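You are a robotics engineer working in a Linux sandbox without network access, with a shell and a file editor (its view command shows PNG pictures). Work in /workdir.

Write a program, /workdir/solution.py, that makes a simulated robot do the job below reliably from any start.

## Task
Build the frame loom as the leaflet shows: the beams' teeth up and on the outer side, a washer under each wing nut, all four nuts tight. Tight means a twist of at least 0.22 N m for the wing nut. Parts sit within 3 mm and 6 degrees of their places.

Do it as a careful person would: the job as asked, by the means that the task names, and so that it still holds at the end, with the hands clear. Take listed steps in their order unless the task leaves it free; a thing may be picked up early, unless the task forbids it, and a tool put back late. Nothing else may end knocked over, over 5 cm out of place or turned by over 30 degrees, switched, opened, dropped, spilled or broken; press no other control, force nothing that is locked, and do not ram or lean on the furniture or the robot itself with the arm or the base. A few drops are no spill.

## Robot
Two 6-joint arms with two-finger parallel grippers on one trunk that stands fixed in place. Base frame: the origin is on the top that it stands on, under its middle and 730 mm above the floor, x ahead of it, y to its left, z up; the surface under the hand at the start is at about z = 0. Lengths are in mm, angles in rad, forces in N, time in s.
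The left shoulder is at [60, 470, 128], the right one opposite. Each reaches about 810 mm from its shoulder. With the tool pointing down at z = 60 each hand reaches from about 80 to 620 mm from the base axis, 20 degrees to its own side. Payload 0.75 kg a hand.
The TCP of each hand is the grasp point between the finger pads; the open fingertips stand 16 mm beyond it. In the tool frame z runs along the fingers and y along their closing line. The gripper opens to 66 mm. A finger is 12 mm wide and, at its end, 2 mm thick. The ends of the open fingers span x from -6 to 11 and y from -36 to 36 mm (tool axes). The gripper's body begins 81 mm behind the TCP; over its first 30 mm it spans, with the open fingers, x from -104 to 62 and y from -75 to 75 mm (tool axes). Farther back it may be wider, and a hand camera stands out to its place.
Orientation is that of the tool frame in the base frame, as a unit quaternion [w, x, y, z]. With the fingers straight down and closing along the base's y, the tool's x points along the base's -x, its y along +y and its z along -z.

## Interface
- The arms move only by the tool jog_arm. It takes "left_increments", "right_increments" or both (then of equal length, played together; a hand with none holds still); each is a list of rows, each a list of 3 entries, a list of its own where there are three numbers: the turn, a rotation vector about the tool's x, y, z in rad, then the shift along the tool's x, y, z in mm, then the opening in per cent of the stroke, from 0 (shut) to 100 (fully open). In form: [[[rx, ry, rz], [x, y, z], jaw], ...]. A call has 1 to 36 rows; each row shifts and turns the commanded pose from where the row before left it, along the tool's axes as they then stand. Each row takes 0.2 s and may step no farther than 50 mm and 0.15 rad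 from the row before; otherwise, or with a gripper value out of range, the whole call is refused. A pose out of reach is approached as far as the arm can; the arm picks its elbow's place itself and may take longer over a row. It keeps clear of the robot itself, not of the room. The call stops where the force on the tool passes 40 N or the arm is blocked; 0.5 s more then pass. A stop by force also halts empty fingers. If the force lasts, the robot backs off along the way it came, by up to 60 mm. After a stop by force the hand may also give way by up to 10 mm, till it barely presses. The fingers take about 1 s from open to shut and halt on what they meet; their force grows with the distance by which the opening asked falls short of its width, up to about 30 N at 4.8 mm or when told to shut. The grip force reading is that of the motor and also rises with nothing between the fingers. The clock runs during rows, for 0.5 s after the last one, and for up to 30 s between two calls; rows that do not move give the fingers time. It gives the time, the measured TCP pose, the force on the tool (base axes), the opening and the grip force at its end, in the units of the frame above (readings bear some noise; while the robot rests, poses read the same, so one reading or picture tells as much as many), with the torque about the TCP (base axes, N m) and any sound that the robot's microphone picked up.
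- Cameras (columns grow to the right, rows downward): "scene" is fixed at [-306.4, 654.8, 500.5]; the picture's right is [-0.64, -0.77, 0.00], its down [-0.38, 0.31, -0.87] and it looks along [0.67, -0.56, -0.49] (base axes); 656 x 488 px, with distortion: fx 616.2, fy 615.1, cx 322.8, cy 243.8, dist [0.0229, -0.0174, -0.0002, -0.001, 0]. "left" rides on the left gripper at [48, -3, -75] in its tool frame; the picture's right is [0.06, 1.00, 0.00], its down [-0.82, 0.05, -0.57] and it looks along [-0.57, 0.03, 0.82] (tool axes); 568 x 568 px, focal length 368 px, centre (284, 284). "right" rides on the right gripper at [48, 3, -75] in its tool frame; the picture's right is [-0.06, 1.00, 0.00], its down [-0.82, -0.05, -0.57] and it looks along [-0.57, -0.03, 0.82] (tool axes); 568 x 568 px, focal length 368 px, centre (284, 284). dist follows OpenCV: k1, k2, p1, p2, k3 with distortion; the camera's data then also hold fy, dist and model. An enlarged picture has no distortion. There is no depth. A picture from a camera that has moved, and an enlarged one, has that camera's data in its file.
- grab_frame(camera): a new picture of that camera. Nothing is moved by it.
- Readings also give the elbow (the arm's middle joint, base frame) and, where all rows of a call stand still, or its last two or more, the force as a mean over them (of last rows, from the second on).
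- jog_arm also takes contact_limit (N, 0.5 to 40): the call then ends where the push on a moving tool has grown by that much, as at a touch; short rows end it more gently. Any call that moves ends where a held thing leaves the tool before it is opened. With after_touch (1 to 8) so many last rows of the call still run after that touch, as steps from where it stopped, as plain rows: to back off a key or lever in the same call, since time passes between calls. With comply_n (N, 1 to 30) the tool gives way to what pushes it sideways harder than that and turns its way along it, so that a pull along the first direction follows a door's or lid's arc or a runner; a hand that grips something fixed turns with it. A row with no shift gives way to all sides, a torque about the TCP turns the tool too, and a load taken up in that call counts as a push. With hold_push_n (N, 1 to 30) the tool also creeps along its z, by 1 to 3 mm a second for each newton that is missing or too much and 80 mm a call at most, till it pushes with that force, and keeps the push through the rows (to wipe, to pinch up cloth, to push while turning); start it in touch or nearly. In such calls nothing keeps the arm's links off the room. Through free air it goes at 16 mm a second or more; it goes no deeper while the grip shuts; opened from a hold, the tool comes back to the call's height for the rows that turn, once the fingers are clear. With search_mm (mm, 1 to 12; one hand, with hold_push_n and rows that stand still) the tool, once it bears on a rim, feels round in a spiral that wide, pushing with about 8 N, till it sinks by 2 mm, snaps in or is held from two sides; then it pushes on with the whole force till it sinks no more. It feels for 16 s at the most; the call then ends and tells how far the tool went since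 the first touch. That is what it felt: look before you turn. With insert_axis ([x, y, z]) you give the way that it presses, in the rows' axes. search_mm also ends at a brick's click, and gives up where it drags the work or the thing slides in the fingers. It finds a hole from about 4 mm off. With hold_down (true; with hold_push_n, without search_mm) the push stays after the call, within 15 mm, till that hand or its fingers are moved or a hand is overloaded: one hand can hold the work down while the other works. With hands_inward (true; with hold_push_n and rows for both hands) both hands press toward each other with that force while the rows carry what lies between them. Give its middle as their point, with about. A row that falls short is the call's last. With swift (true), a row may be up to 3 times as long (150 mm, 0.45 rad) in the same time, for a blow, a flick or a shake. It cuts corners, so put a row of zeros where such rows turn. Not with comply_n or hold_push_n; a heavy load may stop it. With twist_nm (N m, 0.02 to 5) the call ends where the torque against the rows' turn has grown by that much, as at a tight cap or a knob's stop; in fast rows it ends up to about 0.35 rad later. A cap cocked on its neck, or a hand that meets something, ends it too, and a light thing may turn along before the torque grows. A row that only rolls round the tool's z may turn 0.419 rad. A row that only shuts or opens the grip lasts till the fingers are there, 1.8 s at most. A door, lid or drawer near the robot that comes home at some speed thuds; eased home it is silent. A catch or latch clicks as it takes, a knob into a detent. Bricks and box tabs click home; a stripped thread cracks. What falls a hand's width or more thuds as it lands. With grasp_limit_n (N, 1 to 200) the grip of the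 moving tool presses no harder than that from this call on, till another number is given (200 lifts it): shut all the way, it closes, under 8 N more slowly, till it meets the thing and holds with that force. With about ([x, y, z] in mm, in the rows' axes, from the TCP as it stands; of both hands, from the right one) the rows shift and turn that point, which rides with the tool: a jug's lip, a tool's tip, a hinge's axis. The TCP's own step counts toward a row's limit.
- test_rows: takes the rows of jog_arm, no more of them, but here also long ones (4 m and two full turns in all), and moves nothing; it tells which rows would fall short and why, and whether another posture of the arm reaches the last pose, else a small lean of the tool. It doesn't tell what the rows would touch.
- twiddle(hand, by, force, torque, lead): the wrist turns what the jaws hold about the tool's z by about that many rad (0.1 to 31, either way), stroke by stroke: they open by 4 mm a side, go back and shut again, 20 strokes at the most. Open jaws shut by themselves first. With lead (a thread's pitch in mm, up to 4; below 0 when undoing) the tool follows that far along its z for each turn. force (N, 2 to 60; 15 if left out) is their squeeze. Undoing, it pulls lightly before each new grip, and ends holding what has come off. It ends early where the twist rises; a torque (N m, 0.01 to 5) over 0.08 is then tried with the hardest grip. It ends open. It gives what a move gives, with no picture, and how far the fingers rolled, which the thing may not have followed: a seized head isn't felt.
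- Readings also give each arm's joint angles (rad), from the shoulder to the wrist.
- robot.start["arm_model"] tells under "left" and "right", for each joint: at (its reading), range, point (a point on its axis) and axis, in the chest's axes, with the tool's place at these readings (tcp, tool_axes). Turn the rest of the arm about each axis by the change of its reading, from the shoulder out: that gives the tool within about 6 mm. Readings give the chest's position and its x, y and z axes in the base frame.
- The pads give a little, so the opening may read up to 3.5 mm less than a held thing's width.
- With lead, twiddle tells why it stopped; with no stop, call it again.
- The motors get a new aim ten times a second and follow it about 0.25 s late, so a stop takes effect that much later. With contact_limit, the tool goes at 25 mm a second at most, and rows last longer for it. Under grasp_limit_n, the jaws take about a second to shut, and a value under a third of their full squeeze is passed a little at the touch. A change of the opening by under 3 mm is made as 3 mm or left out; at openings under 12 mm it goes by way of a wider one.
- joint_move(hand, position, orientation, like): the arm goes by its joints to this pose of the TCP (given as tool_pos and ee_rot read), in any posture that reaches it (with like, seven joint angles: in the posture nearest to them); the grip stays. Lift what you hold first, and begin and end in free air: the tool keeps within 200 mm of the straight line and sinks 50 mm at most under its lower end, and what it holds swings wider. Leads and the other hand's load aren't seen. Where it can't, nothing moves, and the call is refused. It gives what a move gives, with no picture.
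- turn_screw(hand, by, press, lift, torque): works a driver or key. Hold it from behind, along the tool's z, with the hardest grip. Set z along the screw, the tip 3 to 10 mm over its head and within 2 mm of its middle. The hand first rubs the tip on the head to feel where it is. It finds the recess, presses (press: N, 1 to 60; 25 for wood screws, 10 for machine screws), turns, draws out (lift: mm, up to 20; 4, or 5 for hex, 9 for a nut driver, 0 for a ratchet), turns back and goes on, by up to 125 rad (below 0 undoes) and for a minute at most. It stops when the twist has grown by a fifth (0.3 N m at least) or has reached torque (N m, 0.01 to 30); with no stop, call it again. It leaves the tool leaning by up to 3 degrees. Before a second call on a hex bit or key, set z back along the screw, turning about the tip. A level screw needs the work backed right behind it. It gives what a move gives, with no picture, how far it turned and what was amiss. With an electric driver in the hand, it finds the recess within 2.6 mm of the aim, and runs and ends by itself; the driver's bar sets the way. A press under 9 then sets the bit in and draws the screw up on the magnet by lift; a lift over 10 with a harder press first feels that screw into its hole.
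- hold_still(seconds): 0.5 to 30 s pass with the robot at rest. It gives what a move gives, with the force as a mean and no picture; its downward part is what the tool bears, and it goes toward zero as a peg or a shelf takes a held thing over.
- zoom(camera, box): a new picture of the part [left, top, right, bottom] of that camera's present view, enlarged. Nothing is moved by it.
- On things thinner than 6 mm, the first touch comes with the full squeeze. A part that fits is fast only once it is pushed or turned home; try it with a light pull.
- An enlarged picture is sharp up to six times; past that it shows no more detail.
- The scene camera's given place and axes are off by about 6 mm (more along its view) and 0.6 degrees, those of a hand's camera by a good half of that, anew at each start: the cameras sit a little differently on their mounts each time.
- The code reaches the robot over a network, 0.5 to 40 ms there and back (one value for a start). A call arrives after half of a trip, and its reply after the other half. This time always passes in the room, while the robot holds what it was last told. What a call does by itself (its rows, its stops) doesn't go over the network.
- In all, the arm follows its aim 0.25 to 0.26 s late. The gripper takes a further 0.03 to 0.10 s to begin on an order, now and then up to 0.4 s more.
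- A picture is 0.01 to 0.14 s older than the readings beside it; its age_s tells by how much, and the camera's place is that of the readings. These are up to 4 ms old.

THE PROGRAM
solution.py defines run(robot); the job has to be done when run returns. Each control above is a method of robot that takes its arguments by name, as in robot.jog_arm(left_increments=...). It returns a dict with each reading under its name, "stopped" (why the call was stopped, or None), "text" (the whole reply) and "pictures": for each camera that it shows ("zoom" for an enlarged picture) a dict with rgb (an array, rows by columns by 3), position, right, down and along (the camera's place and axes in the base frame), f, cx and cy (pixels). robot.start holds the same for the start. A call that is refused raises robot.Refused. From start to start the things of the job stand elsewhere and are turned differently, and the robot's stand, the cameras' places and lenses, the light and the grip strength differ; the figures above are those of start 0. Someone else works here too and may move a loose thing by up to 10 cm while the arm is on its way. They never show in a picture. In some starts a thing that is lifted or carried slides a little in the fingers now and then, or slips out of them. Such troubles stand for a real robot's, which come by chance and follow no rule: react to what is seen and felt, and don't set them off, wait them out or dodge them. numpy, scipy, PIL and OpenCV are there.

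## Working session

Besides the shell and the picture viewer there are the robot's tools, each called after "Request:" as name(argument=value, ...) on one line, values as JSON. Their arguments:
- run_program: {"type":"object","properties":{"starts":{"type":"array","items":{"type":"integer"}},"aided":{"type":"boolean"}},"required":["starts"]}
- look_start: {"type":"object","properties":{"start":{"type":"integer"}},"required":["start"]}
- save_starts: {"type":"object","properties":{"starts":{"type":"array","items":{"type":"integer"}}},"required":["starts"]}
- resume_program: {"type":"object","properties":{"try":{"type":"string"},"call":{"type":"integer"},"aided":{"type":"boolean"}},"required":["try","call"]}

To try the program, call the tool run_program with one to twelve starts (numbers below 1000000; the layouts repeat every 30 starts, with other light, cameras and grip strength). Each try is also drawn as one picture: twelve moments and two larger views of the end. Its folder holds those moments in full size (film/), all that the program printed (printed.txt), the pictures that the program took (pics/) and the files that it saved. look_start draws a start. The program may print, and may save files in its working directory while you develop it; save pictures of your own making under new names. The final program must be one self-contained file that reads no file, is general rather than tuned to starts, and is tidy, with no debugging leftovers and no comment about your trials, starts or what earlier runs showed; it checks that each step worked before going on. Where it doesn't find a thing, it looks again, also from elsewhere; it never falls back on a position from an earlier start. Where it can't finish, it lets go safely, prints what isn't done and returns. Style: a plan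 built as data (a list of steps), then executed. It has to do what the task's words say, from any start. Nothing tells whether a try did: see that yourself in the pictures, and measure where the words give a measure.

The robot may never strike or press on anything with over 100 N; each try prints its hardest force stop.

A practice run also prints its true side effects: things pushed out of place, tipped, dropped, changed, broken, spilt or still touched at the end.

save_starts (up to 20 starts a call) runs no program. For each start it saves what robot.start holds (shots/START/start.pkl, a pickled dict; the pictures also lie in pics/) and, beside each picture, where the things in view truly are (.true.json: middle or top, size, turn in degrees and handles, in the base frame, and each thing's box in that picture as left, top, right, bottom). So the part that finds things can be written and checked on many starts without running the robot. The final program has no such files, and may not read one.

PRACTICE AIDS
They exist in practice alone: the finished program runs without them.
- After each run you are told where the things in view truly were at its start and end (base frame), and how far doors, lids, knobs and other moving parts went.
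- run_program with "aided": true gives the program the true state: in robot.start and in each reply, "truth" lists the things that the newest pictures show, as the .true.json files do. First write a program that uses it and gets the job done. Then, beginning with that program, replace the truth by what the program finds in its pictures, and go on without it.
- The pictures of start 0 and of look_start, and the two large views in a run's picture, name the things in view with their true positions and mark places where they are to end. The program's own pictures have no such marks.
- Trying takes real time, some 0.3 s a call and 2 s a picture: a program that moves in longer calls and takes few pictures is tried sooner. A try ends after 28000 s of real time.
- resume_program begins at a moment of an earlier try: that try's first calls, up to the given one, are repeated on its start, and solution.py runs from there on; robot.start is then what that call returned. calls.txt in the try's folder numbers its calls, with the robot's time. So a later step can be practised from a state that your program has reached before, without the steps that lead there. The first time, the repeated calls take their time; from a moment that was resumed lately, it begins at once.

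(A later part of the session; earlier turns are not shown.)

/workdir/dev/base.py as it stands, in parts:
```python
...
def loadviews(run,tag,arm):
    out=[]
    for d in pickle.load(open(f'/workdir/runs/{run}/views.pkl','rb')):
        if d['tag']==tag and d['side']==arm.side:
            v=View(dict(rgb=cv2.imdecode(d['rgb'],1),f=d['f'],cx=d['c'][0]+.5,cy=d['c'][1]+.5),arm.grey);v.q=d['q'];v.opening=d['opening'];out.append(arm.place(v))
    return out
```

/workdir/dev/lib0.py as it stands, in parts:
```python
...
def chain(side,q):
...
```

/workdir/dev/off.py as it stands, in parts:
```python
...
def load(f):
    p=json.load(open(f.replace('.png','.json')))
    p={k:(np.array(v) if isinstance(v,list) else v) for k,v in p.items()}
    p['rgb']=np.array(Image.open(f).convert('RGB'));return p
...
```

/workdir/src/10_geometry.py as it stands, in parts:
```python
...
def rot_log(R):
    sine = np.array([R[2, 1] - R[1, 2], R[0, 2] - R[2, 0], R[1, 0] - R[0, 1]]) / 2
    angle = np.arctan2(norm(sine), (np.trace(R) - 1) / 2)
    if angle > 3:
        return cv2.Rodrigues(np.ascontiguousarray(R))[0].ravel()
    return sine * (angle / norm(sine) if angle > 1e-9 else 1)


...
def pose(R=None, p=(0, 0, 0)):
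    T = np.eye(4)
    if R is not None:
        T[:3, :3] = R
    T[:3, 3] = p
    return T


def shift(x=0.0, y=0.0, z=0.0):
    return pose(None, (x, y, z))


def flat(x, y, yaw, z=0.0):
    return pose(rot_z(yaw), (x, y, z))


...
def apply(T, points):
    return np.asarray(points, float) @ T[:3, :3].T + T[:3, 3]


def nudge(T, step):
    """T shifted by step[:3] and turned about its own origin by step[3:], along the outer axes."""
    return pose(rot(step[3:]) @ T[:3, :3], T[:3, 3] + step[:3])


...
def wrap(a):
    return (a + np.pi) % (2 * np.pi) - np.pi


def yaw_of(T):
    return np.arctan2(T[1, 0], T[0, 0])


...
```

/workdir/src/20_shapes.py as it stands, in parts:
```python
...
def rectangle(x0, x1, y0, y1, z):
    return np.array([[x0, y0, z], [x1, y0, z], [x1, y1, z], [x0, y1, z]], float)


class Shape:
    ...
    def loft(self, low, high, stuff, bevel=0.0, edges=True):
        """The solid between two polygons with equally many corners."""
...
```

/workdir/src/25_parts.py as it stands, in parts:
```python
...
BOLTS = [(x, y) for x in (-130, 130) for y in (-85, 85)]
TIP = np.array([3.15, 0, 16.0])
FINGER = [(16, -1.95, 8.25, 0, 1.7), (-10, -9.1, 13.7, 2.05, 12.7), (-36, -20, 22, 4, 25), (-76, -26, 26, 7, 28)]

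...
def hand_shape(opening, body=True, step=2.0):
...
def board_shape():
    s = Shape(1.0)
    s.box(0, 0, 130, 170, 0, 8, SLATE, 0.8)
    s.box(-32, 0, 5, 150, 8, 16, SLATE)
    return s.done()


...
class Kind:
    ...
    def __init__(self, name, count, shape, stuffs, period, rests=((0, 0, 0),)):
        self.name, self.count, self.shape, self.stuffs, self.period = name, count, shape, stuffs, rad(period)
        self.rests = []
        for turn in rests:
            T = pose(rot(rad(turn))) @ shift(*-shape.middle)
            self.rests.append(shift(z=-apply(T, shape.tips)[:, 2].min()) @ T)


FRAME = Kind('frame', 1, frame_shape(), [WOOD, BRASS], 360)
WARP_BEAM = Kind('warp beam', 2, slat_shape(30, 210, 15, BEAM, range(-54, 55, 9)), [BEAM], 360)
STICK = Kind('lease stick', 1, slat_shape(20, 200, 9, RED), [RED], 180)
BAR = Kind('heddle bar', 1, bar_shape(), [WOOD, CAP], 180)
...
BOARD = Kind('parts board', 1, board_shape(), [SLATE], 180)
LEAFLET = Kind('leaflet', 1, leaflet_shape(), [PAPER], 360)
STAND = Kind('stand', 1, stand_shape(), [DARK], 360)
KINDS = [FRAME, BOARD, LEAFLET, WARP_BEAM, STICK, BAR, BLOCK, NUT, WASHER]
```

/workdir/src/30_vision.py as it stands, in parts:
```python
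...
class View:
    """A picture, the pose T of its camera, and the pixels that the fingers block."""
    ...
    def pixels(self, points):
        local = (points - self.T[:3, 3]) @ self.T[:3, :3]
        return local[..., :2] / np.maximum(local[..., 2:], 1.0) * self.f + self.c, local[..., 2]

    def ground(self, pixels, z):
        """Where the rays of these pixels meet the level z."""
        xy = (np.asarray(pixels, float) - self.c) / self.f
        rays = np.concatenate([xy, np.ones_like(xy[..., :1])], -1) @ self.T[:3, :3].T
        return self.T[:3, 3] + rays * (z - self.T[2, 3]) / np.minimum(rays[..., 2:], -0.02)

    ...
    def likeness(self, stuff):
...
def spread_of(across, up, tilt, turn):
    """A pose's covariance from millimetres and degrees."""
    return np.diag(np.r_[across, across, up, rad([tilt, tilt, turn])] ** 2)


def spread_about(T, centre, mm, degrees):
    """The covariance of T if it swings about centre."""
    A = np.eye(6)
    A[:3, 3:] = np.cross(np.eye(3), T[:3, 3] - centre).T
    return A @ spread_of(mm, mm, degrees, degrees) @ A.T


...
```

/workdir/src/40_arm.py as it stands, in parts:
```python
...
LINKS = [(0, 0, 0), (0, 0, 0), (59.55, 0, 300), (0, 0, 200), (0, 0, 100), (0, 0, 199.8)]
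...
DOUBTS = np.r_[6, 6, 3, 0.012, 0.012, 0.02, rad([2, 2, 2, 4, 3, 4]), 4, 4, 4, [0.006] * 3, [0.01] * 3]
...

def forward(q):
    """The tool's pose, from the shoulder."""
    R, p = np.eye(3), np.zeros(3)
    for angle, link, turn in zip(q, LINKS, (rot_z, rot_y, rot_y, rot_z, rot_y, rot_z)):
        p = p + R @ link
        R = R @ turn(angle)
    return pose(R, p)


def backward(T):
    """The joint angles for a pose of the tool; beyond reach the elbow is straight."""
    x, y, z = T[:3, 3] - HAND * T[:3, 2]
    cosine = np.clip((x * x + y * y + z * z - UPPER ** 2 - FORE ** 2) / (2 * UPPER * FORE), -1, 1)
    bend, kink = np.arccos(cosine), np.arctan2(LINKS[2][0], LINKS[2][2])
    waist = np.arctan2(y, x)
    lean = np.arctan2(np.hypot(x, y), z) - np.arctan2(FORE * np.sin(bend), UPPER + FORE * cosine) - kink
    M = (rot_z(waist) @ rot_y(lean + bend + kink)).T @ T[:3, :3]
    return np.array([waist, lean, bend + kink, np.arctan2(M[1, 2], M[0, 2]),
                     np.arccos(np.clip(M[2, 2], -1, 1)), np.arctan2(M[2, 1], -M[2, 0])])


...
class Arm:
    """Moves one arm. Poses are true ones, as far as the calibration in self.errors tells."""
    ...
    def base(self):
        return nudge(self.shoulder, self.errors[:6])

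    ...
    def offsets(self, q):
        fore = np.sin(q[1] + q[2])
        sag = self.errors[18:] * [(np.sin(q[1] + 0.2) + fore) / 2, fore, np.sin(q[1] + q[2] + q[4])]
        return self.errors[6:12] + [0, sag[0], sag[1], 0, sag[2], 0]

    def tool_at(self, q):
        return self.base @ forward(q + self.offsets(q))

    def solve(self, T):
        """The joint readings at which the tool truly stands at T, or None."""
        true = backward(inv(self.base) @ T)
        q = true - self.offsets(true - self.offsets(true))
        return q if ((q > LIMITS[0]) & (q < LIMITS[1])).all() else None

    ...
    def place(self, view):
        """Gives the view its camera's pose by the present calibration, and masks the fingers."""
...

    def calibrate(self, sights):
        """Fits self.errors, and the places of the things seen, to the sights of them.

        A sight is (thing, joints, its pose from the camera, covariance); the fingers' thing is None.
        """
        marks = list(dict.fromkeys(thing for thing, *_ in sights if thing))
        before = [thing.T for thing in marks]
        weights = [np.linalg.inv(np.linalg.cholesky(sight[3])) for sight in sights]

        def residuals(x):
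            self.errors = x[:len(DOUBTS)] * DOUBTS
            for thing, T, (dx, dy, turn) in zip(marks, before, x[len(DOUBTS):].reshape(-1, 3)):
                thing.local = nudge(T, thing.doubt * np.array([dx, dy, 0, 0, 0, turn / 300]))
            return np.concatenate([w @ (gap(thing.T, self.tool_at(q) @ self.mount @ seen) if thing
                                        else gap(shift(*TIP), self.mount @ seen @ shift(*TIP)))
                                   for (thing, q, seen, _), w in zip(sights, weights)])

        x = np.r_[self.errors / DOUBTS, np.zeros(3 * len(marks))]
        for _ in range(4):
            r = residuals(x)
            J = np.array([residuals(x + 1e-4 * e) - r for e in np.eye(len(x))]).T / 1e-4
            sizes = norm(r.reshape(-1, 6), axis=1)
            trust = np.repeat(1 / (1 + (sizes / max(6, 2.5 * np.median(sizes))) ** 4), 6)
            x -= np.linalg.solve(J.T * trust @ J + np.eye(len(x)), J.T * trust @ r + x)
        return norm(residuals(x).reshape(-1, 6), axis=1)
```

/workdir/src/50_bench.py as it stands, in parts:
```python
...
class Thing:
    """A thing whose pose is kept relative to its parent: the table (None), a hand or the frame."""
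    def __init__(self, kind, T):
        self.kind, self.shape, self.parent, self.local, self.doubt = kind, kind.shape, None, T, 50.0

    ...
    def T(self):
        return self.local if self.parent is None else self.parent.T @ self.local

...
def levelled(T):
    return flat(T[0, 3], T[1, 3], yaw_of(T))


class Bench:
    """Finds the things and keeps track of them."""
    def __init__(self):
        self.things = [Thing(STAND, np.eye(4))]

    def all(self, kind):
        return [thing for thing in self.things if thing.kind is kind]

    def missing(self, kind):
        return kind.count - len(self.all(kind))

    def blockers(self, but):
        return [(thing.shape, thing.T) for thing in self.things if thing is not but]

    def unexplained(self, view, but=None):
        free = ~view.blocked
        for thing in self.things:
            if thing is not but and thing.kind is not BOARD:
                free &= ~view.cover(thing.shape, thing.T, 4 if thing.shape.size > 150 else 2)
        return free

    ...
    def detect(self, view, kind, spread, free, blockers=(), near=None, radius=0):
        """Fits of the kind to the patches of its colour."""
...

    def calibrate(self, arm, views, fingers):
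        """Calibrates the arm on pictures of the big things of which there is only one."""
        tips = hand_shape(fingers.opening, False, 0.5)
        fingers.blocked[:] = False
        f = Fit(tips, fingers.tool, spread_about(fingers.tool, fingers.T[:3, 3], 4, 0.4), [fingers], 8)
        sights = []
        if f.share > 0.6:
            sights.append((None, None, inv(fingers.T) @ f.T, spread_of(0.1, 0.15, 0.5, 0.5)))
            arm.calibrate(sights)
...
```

```bash
cd /workdir; python - <<'E'
p='src/40_arm.py';s=open(p).read()
s=s[:s.index('    def calibrate(self, sights)')]+'''
class Sight:
    """A thing's pose as a hand's camera saw it; the thing None stands for that hand's fingertips."""

    def __init__(self, arm, view, thing, T, covariance):
        self.arm, self.q, self.thing, self.seen = arm, view.q, thing, inv(view.T) @ T
        self.weight = np.linalg.inv(np.linalg.cholesky(covariance))
        errors, miss, columns = arm.errors, self.miss(), []
        for step in np.diag(DOUBTS):
            arm.errors = errors + 1e-3 * step
            columns.append((self.miss() - miss) / 1e-3)
        arm.errors, self.slopes = errors, np.array(columns).T

    def miss(self):
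        seen = self.arm.mount @ self.seen
        if self.thing is None:
            return self.weight @ gap(shift(*TIP), seen @ shift(*TIP))
        return self.weight @ gap(self.thing.T, self.arm.tool_at(self.q) @ seen)


def calibrate(sights):
    """Fits the arms' errors, and the places of the things, to all the sights."""
    arms = list(dict.fromkeys(sight.arm for sight in sights))
    things = list(dict.fromkeys(sight.thing for sight in sights if sight.thing))
    n, slide = len(DOUBTS), np.eye(6)[:, [0, 1, 5]] * [50, 50, 0.2]
    J = np.zeros((len(sights), 6, n * len(arms) + 3 * len(things)))
    for rows, sight in zip(J, sights):
        rows[:, n * arms.index(sight.arm):][:, :n] = sight.slopes
        if sight.thing:
            rows[:, n * len(arms) + 3 * things.index(sight.thing):][:, :3] = -sight.weight @ slide
    J, trust = J.reshape(-1, J.shape[2]), np.ones(len(sights))
    for turn in range(10):
        miss = np.array([sight.miss() for sight in sights])
        sizes = norm(miss, axis=1)
        if turn > 1:
            trust = 1 / (1 + (sizes / max(6, 2.5 * np.median(sizes))) ** 4)
        x = np.concatenate([arm.errors / DOUBTS for arm in arms] + [np.zeros(3 * len(things))])
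        weighted = J.T * np.repeat(trust, 6)
        step = -np.linalg.solve(weighted @ J + np.eye(len(x)), weighted @ miss.ravel() + x)
        for arm, change in zip(arms, step[:n * len(arms)].reshape(-1, n)):
            arm.errors = arm.errors + change * DOUBTS
        for thing, change in zip(things, step[n * len(arms):].reshape(-1, 3)):
            thing.local = nudge(thing.local, slide @ change)
    return sizes
'''
open(p,'w').write(s)
p='src/25_parts.py';s=open(p).read()
s=s.replace("    s.box(-32, 0, 5, 150, 8, 16, SLATE)\n","    s.loft(rectangle(-34.5, -29.5, -80, 80, 8), rectangle(-34.5, -29.5, -80, 80, 16), SLATE, edges=False)\n")
open(p,'w').write(s)
p='src/50_bench.py';s=open(p).read()
s=s.replace("self.kind, self.shape, self.parent, self.local, self.doubt = kind, kind.shape, None, T, 50.0","self.kind, self.shape, self.parent, self.local = kind, kind.shape, None, T")
s=s.replace("self.things = [Thing(STAND, np.eye(4))]","self.things, self.sights = [Thing(STAND, np.eye(4))], []")
s=s[:s.index("    def calibrate(self, arm, views, fingers)")]+'''    def sight_fingers(self, arm, views):
        """In the mean of many pictures the fingers stand out against an even ground."""
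        mean = sum(view.rgb.astype(np.float32) for view in views) / len(views)
        view = View(dict(rgb=mean, f=views[0].f, cx=views[0].c[0] + 0.5, cy=views[0].c[1] + 0.5), arm.grey)
        view.q, view.opening = views[0].q, views[0].opening
        arm.place(view).blocked[:] = False
        spread = spread_about(view.tool, view.T[:3, 3], 4, 0.4)
        f = Fit(hand_shape(view.opening, False, 0.5), view.tool, spread, [view], 8)
        TRACE.append(('finger', f.share))
        if f.share > 0.7:
            self.sights.append(Sight(arm, view, None, f.T, spread_of(0.1, 0.15, 0.5, 0.5)))
            calibrate(self.sights)
            arm.calibrated = True

    def sight_marks(self, arm, view, kinds):
        """Calibrates the arm further on those big things of which there is only one."""
        def spread(T):
            return spread_about(T, view.T[:3, 3], 8, 4)

        for kind in kinds:
            arm.place(view)
            known = self.all(kind)
            settled = len({id(sight.q) for sight in self.sights if sight.arm is arm and sight.thing}) > 2
            fits = [Fit(kind.shape, thing.T, spread(thing.T), [view], 14) for thing in known]
            fits = [f for f in fits if f.share > 0.6 and f.count > 60]
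            if not fits and not (known and settled):
                fits = self.detect(view, kind, spread, self.unexplained(view) if settled else ~view.blocked)
            for f in fits[:1]:
                thing = known[0] if known else Thing(kind, levelled(f.T))
                if abs(wrap(yaw_of(f.T) - yaw_of(thing.T))) > np.pi / 2:
                    f.T = f.T @ flat(0, 0, np.pi)
                if norm(gap(f.T, thing.T) / [90, 90, 90, 0.3, 0.3, 0.3]) < 1:
                    floor = spread_about(f.T, view.T[:3, 3], *((0.15, 0.03) if kind is FRAME else (0.4, 0.1)))
                    self.things += [] if known else [thing]
                    self.sights.append(Sight(arm, view, thing, f.T, f.covariance + floor))
                    calibrate(self.sights)
        view.cache.clear()

    def gather(self, views):
        """Adds the things that are still missing and show in these pictures."""
        for kind in KINDS:
            for view in views:
                if self.missing(kind):
                    for f in self.detect(view, kind, kind.spread, self.unexplained(view), self.blockers(None)):
                        if self.missing(kind):
                            self.things.append(Thing(kind, f.T))
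                    view.cache.clear()


TRACE = []
'''
open(p,'w').write(s)
p='src/25_parts.py';s=open(p).read()
s=s.replace('''            self.rests.append(shift(z=-apply(T, shape.tips)[:, 2].min()) @ T)
''','''            self.rests.append(shift(z=-apply(T, shape.tips)[:, 2].min()) @ T)

    def spread(self, T):
        return spread_of(10, 1, 5 if self.name == 'wing nut' else 1, 10)
''')
open(p,'w').write(s)
E
cat > dev/t28.py <<'E'
exec(open('/workdir/dev/base.py').read())
def prepare(st,verbose=True):
    run=f'012_start{st}';truth,start=pickle.load(open(f'runs/{run}/truth.pkl','rb'))
    class R: pass
    R.start=start;b=Bench();A={};V={};t=time.time()
    for side in ('left','right'):
        a=A[side]=Arm(R,side);a.grey=loadviews(run,'survey',a)[0].grey
        V[side]=loadviews(run,'survey',a);b.sight_fingers(a,V[side])
        for v in V[side]: b.sight_marks(a,v,(FRAME,BOARD,STICK,BAR) if side=='left' else (BOARD,FRAME,STICK))
    res=calibrate(b.sights)
    if verbose: print(st,'%.1fs'%(time.time()-t),[round(x[1],2) for x in TRACE if x[0]=='finger'][-2:],' '.join('%s%.0f'%(s.thing.kind.name[:1] if s.thing else '\nF',r) for s,r in zip(b.sights,res)))
    return b,A,[A[s].place(v) for s in A for v in V[s]],truth
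if __name__=='__main__':
  for st in map(int,sys.argv[1:]):
    b,A,V,truth=prepare(st,False);t=time.time();TRACE.clear();b.gather(V);print(st,'%.1fs'%(time.time()-t),end=' ')
    for t in b.things[1:]:
        g=min([u for u in truth if u['name'].endswith(t.kind.name)] or [dict(centre=(0,0,0),yaw=0)],key=lambda u:norm(t.middle-u['centre']));print(t.kind.name.split()[-1][:3],*(t.middle-g['centre']).round().astype(int),'/%d'%round(deg(wrap(yaw_of(t.T)-rad(g['yaw'])))),end='; ')
    print('MISSING',[k.name for k in KINDS if b.missing(k)])
E
python dev/t28.py 11 8 9 10 21 & python dev/t28.py 1 15 24 14 19 > tmp/o2; wait; cat tmp/o2
```

```text
11 2.9s fra -5 -4 0 /-1; bar -1 -5 0 /0; sti -4 -2 0 /0; boa -8 -4 0 /179; lea 104 -285 -2 /-90; bea -2 -5 -1 /-1; bea -3 -4 -1 /-1; blo -6 -2 0 /-180; blo -2 -19 0 /-151; nut -7 -4 0 /-1; nut -8 -5 0 /4; nut -7 -3 0 /0; nut -8 -5 0 /0; was -7 -4 0 /-88; was -7 -3 0 /-88; was -7 -3 0 /-88; was -7 -3 0 /-88; MISSING []
8 4.1s fra 85 104 0 /16; sti 114 33 0 /16; bar -20 99 0 /16; boa 152 122 0 /-164; lea 1 360 -2 /106; bea 40 52 -1 /16; bea 2 101 0 /15; blo 141 66 0 /16; blo 186 71 0 /-165; nut 14 -10 -8 /2; nut 6 -8 0 /0; nut -14 -12 -8 /4; nut 8 -4 0 /-2; was 12 127 0 /-80; was 250 286 -16 /-80; was 143 142 0 /-80; was 99 138 0 /-80; MISSING []
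9 4.7s fra 57 56 0 /8; boa -274 590 0 /-168; sti 43 32 0 /9; bar -1 50 0 /-172; bea 0 -31 0 /4; bea 15 53 0 /8; blo 45 19 0 /8; blo 69 26 0 /-171; nut 87 27 0 /7; nut 59 39 3 /12; nut 21 -26 -8 /3; nut 3 -30 -8 /1; was 95 55 -16 /-87; was 50 50 -16 /-87; was 5 45 -16 /-87; was 3 38 -16 /-87; MISSING ['leaflet']
10 3.2s fra 61 66 0 /10; sti 56 31 0 /-170; bar -1 50 0 /-170; boa 102 72 0 /-170; lea 800 47 131 /107; bea -8 -9 -1 /18; bea 13 72 -1 /9; blo 89 38 0 /11; blo 61 18 0 /10; nut 106 44 0 /8; nut 67 42 0 /10; nut -14 -1 0 /4; nut -10 -14 0 /2; was 95 83 0 /-95; was 10 61 0 /-95; was 11 54 0 /-95; was 52 72 0 /-95; MISSING []
21 4.8s fra 4 -3 0 /-1; sti 4 -1 0 /-180; bar 7 -3 0 /179; boa 0 -2 0 /180; lea 107 190 -2 /18; bea 6 -3 -1 /0; bea 6 -5 -1 /0; blo 2 0 0 /180; blo 1 -2 0 /178; nut 2 0 0 /-3; nut 2 -2 0 /3; nut 0 -3 0 /8; nut -1 -3 0 /-2; was 2 -3 0 /-78; was 2 -3 0 /-78; was 2 -4 0 /-78; was 167 344 -16 /-78; MISSING []
1 3.7s fra -4 -4 0 /-1; sti -2 0 0 /-1; bar 3 -3 0 /-1; boa -8 -5 0 /179; lea 37 30 -3 /96; bea 0 -6 0 /-1; bea 1 -7 -1 /-1; blo -6 -1 0 /-1; blo -5 0 0 /179; nut -7 -4 0 /1; nut -7 -2 0 /-3; nut -9 2 2 /9; nut -9 -3 0 /-1; was -8 -4 0 /-90; was -8 -3 0 /-90; was -8 -4 0 /-90; was -8 -3 0 /-90; MISSING []
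15 2.1s fra 1 -3 0 /0; boa -1 -3 0 /179; bar 1 -3 0 /180; sti 1 -2 0 /-1; lea -31 -147 4 /90; bea 2 -3 -1 /0; bea 2 -4 -1 /-1; blo -1 -1 -1 /180; blo 0 0 0 /0; nut 1 -1 0 /3; nut -1 -2 0 /-3; nut 0 -3 -2 /-1; nut 0 -3 0 /2; was -1 -2 0 /-98; was 0 -3 0 /-98; was 0 -2 0 /-98; was 0 -2 0 /-98; MISSING []
24 3.0s fra 20 40 0 /6; sti 25 18 0 /-175; bar -14 39 0 /-174; boa 46 45 0 /-174; bea -1 37 0 /5; bea -7 41 -1 /5; blo 44 12 0 /5; blo 57 30 0 /-175; nut 39 38 0 /9; nut 1 43 0 /-150; nut 44 25 0 /4; nut 30 26 0 /7; was 68 364 -16 /-87; was 43 52 0 /-87; was -1 50 0 /-87; was -2 46 0 /-87; MISSING ['leaflet']
14 4.3s fra -12 7 0 /2; boa -6 8 0 /-178; sti -13 -1 0 /-178; bar -20 6 0 /-178; bea -18 6 0 /1; bea -22 4 -1 /1; blo -5 0 0 /1; blo -10 3 0 /2; nut -6 3 0 /3; nut -2 4 0 /1; nut -3 10 0 /10; nut -1 11 0 /-2; was -5 10 0 /-81; was -5 8 0 /-81; was -5 8 0 /-81; was -5 6 0 /-81; MISSING ['leaflet']
19 3.9s fra 0 3 0 /0; sti 0 3 0 /0; bar 0 2 0 /0; boa 0 3 0 /-179; lea 19 30 -4 /94; bea 0 3 -1 /0; bea 0 3 -1 /0; blo 0 3 0 /1; blo 0 5 0 /-1; nut -1 3 -2 /3; nut 0 4 0 /-1; nut 0 3 0 /-2; nut 1 3 0 /0; was 0 3 0 /-100; was 0 3 0 /-100; was 0 4 0 /-100; was 0 5 0 /-100; MISSING []
```

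```bash
cd /workdir; python - <<'E'
p='src/40_arm.py';s=open(p).read()
a=s.index('def forward(q):');b=s.index('def backward')
s=s[:a]+'''def chain(q):
    """The joints' poses, from the shoulder; the last one is the tool's."""
    R, p, joints = np.eye(3), np.zeros(3), []
    for angle, link, turn in zip(q, LINKS, (rot_z, rot_y, rot_y, rot_z, rot_y, rot_z)):
        p = p + R @ link
        R = R @ turn(angle)
        joints.append(pose(R, p))
    return joints


def forward(q):
    return chain(q)[-1]


def sagging(q):
    """How the joints give under the arm's weight, for each of the three sag figures."""
    fore = np.sin(q[1] + q[2])
    return np.eye(6)[:, [1, 2, 4]] * [(np.sin(q[1] + 0.2) + fore) / 2, fore, np.sin(q[1] + q[2] + q[4])]


'''+s[b:]
a=s.index('        fore = np.sin(q[1] + q[2])\n        sag =');b=s.index('    def tool_at')
s=s[:a]+'        return self.errors[6:12] + sagging(q) @ self.errors[18:]\n\n'+s[b:]
a=s.index('class Sight');b=s.index('def calibrate(')
s=s[:a]+'''class Sight:
    """A thing's pose as a hand's camera saw it; the thing None stands for that hand's fingertips."""

    def __init__(self, arm, view, thing, T, covariance):
        self.arm, self.q, self.thing, self.seen = arm, view.q, thing, inv(view.T) @ T
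        self.weight = np.linalg.inv(np.linalg.cholesky(covariance))

    def miss(self):
        """The weighted miss, and its slopes against the arm's errors."""
        arm = self.arm
        joints = arm.base @ np.array(chain(self.q + arm.offsets(self.q)))
        tool = joints[-1] if self.thing else np.eye(4)
        camera = tool @ arm.mount
        seen, target = (camera @ self.seen, self.thing.T) if self.thing else (camera @ self.seen @ PAD, PAD)

        def turning(axes, centres):
            return np.c_[np.cross(axes, seen[:3, 3] - centres), axes].T

        swing = turning(joints[range(6), :3, [2, 1, 1, 2, 1, 2]], joints[:, :3, 3]) * bool(self.thing)
        slopes = np.c_[np.c_[np.eye(6, 3), turning(np.eye(3), arm.base[:3, 3])] * bool(self.thing), swing,
                       np.eye(6, 3) @ tool[:3, :3], turning(tool[:3, :3].T, camera[:3, 3]), swing @ sagging(self.q)]
        return self.weight @ gap(target, seen), self.weight @ slopes * DOUBTS


'''+s[b:]
a=s.index("    J = np.zeros((len(sights), 6, n");b=s.index("        x = np.concatenate([arm.errors")
s=s[:a]+'''    for turn in range(6):
        miss, J = np.zeros((len(sights), 6)), np.zeros((len(sights), 6, n * len(arms) + 3 * len(things)))
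        for i, sight in enumerate(sights):
            miss[i], J[i, :, n * arms.index(sight.arm):][:, :n] = sight.miss()
            if sight.thing:
                J[i, :, n * len(arms) + 3 * things.index(sight.thing):][:, :3] = -sight.weight @ slide
        J, sizes = J.reshape(miss.size, -1), norm(miss, axis=1)
        trust = 1 / (1 + (turn > 1) * (sizes / max(6, 2.5 * np.median(sizes))) ** 4)
'''+s[b:]
open(p,'w').write(s)
p='src/25_parts.py';s=open(p).read()
s=s.replace("TIP = np.array([3.15, 0, 16.0])","TIP = np.array([3.15, 0, 16.0])\nPAD = shift(3.15, 0, 13.0)")
s=s.replace("KINDS = [FRAME, BOARD, LEAFLET, WARP_BEAM","KINDS = [FRAME, BOARD, WARP_BEAM")
open(p,'w').write(s)
p='src/50_bench.py';s=open(p).read()
s=s.replace("self.unexplained(view) if settled else ~view.blocked)","self.unexplained(view, *known))")
s=s.replace('''    def gather(self, views):''','''    def find_leaflet(self, views):
        """The leaflet's foot is a long border between the table and what looks white from everywhere."""
        cells = np.stack(np.meshgrid(np.arange(250, 850, 5.0), np.arange(-450, 600, 5.0), 0), -1)[:, :, 0]
        white, looks = 0, 0.5
        for view in views:
            at = view.pixels(cells)[0].astype(np.float32)
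            free = (~view.blocked).astype(np.float32)
            white = white + cv2.remap(view.likeness(PAPER) * free, at, None, cv2.INTER_LINEAR)
            looks = looks + cv2.remap(free, at, None, cv2.INTER_LINEAR)
            view.cache.clear()
        x, y = np.meshgrid(np.arange(-20, 21) * 5.0, np.arange(-52, 53) * 5.0)
        peaks = []
        for yaw in rad(np.arange(-16, 17, 2)):
            deep, wide = x * np.cos(yaw) + y * np.sin(yaw), abs(y * np.cos(yaw) - x * np.sin(yaw))
            stencil = 2 * ((deep > 0) & (deep < 25) & (wide < 210)) - ((abs(deep) < 25) & (wide < 245))
            score = cv2.matchTemplate((white / looks).astype(np.float32), stencil.astype(np.float32), cv2.TM_CCORR)
            _, best, _, (i, j) = cv2.minMaxLoc(score)
            peaks.append((best / (stencil > 0).sum(), flat(*cells[j + 52, i + 20, :2], yaw)))
        best, T = max(peaks, key=lambda peak: peak[0])
        TRACE.append(('leaflet', best, T))
        if best > 0.15:
            self.things.append(Thing(LEAFLET, T))

    def gather(self, views):''')
open(p,'w').write(s)
p='dev/t28.py';s=open(p).read()
s=s.replace("(FRAME,BOARD,STICK,BAR) if","(FRAME,STICK,BAR) if").replace("TRACE.clear();b.gather(V)","TRACE.clear();b.find_leaflet(V);print('%.2f'%TRACE[0][1],TRACE[0][2][:2,3],end=' ');b.gather(V)")
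open(p,'w').write(s)
E
python dev/t28.py 11 8 9 10 21 & python dev/t28.py 1 15 24 14 19 > tmp/o2; wait; cat tmp/o2
```

```text
0.64 [535. 120.] 11 2.3s fra -4 -6 0 /-1; bar 1 -7 0 /0; sti -4 -3 0 /-1; boa -9 -6 0 /179; lea -25 3 -2 /89; bea 0 -7 -1 /-1; bea -1 -5 -1 /-1; blo -7 -3 0 /180; blo -13 -5 0 /-2; nut -7 -5 0 /-1; nut -9 -7 0 /2; nut -9 -5 0 /0; nut -10 -8 0 /0; was -7 -6 0 /-88; was -7 -5 0 /-88; was -8 -5 0 /-88; was -8 -5 0 /-88; MISSING []
0.71 [535. 110.] 8 3.1s fra -2 4 0 /0; sti -3 1 0 /0; bar -4 4 0 /1; boa -1 3 0 /-179; lea -25 10 -2 /91; bea -4 1 -1 /0; bea -5 2 0 /0; blo -2 3 0 /1; blo 1 4 0 /179; nut -1 3 0 /1; nut -1 5 0 /-2; nut 0 3 1 /-2; nut -1 3 -1 /1; was -2 3 0 /-80; was -1 5 0 /-80; was -2 5 0 /-80; was -1 5 0 /-80; MISSING []
0.56 [545. 100.] 9 2.6s fra 6 3 0 /0; sti 5 3 0 /0; bar 4 3 0 /180; boa 6 2 0 /-180; lea -16 11 -2 /89; bea 5 2 0 /0; bea 4 2 0 /0; blo 6 1 0 /0; blo 7 3 0 /-179; nut 6 2 0 /-2; nut 3 2 1 /11; nut 7 3 0 /-1; nut 2 2 0 /5; was 6 4 0 /-87; was 7 3 0 /-87; was 7 2 0 /-87; was 6 2 0 /-87; MISSING []
0.42 [540.  40.] 10 1.8s fra 3 -1 0 /0; sti 4 1 0 /179; bar 5 0 0 /180; boa 1 -1 0 /179; lea 611 38 132 /-2; bea 4 -1 -1 /0; bea 4 -1 -1 /-1; blo 3 1 0 /0; blo 4 1 0 /180; nut 3 1 0 /-1; nut 4 0 0 /-1; nut 3 0 0 /-1; nut 3 -1 0 /-1; was 2 -1 0 /-95; was 3 0 0 /-95; was 3 0 0 /-95; was 3 0 0 /-95; MISSING []
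0.33 [535.  95.] 21 2.5s fra 4 -1 0 /0; sti 3 0 0 /-180; bar 5 -1 0 /180; boa 1 -1 0 /-180; lea -16 2 -2 /90; bea 5 -1 -1 /0; bea 4 -2 -1 /0; blo 3 0 0 /-180; blo 3 1 0 /178; nut 3 0 0 /-1; nut 3 0 0 /4; nut 1 0 0 /8; nut 0 -1 0 /-2; was 3 -1 0 /-78; was 3 -1 0 /-78; was 3 -1 0 /-78; was 3 0 0 /-78; MISSING []
0.70 [535. 110.] 1 2.0s fra -6 1 0 /0; sti -5 1 0 /0; bar -6 2 0 /0; boa -5 1 0 /-180; lea -29 10 -2 /89; bea -6 0 0 /0; bea -5 1 -1 /0; blo -5 1 0 /0; blo -5 2 0 /-179; nut -6 1 0 /1; nut -5 2 0 /-3; nut -6 4 2 /9; nut -6 0 0 /-1; was -6 3 0 /-90; was -6 2 0 /-90; was -6 2 0 /-90; was -5 2 0 /-90; MISSING []
0.60 [480. 175.] 15 2.0s fra 0 -1 0 /1; bar -2 -1 0 /-180; sti 0 -2 0 /0; boa -1 -1 0 /180; lea -26 5 -2 /91; bea -1 -1 -1 /0; bea -1 -2 -1 /0; blo 0 1 -1 /-180; blo 1 1 0 /0; nut 2 1 0 /4; nut 0 1 0 /-3; nut 1 0 -2 /0; nut 1 -2 0 /2; was 0 0 0 /-98; was 0 0 0 /-98; was 0 0 0 /-98; was 1 0 0 /-98; MISSING []
0.50 [535. 100.] 24 1.6s fra -12 0 0 /0; sti -13 1 0 /179; bar -9 -1 0 /180; boa -16 -1 0 /180; lea -35 2 -2 /90; bea -10 -2 0 /-1; bea -10 -3 -1 /-1; blo -14 1 0 /-1; blo -16 2 0 /-2; nut -13 -1 0 /0; nut -14 0 0 /-4; nut -13 0 0 /1; nut -14 1 0 /-2; was -14 0 0 /-87; was -15 0 0 /-87; was -15 1 0 /-87; was -14 1 0 /-87; MISSING []
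0.52 [540. 215.] 14 1.6s fra -3 -6 0 /0; sti -2 -3 0 /180; bar -1 -5 0 /180; boa -8 -5 0 /179; lea -25 -1 -2 /91; bea -2 -6 0 /-1; bea 0 -3 -1 /-1; blo -5 -2 0 /-1; blo -4 -4 0 /0; nut -5 -3 0 /2; nut -7 -3 0 /-1; nut -7 -5 0 /8; nut -7 -8 0 /28; was -6 -6 0 /-81; was -6 -5 0 /-81; was -7 -6 0 /-81; was -6 -5 0 /-81; MISSING []
0.47 [535. 150.] 19 2.2s fra 0 3 0 /0; sti -1 3 0 /0; bar -1 3 0 /0; boa 0 4 0 /-179; lea -18 20 -2 /90; bea 0 3 -1 /0; bea 0 3 -1 /0; blo 0 3 0 /1; blo 1 5 0 /-1; nut -1 4 -2 /3; nut 0 4 0 /-1; nut 1 3 0 /-2; nut 1 3 0 /0; was 0 4 0 /-100; was 0 4 0 /-100; was 0 4 0 /-100; was 0 5 0 /-100; MISSING []
```

```bash
cd /workdir; cat > dev/t29.py <<'E'
exec(open('/workdir/dev/t28.py').read().split('if __name')[0])
for st in (19,8,24,10,21):
    b,A,V,truth=prepare(st,False);b.find_leaflet(V);L=b.all(LEAFLET)[0]
    f=Fit(L.shape,L.T,spread_of(15,1,3,3),V,15,b.blockers(L));g=[u['centre'] for u in truth if u['name']=='leaflet']
    print(st,'%.2f'%f.share,f.T[:3,3],deg(rot_log(f.T[:3,:3])),g)
E
python dev/t29.py
```

```text
19 0.90 [527.77 135.58   3.57] [ 0.03  2.03 -3.95] [[624.0, 125.0, 133.0]]
8 0.97 [532.57 105.93   3.41] [-0.02  1.96 -0.54] [[631.0, 100.0, 133.0]]
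24 0.94 [532.36  96.97   3.53] [ 0.01  2.21 -0.89] [[641.0, 98.0, 133.0]]
10 0.79 [532.29  21.03   3.64] [-0.01  2.12  0.47] []
21 0.69 [528.72  90.13   3.63] [0.03 2.18 2.27] [[622.0, 95.0, 133.0]]
```

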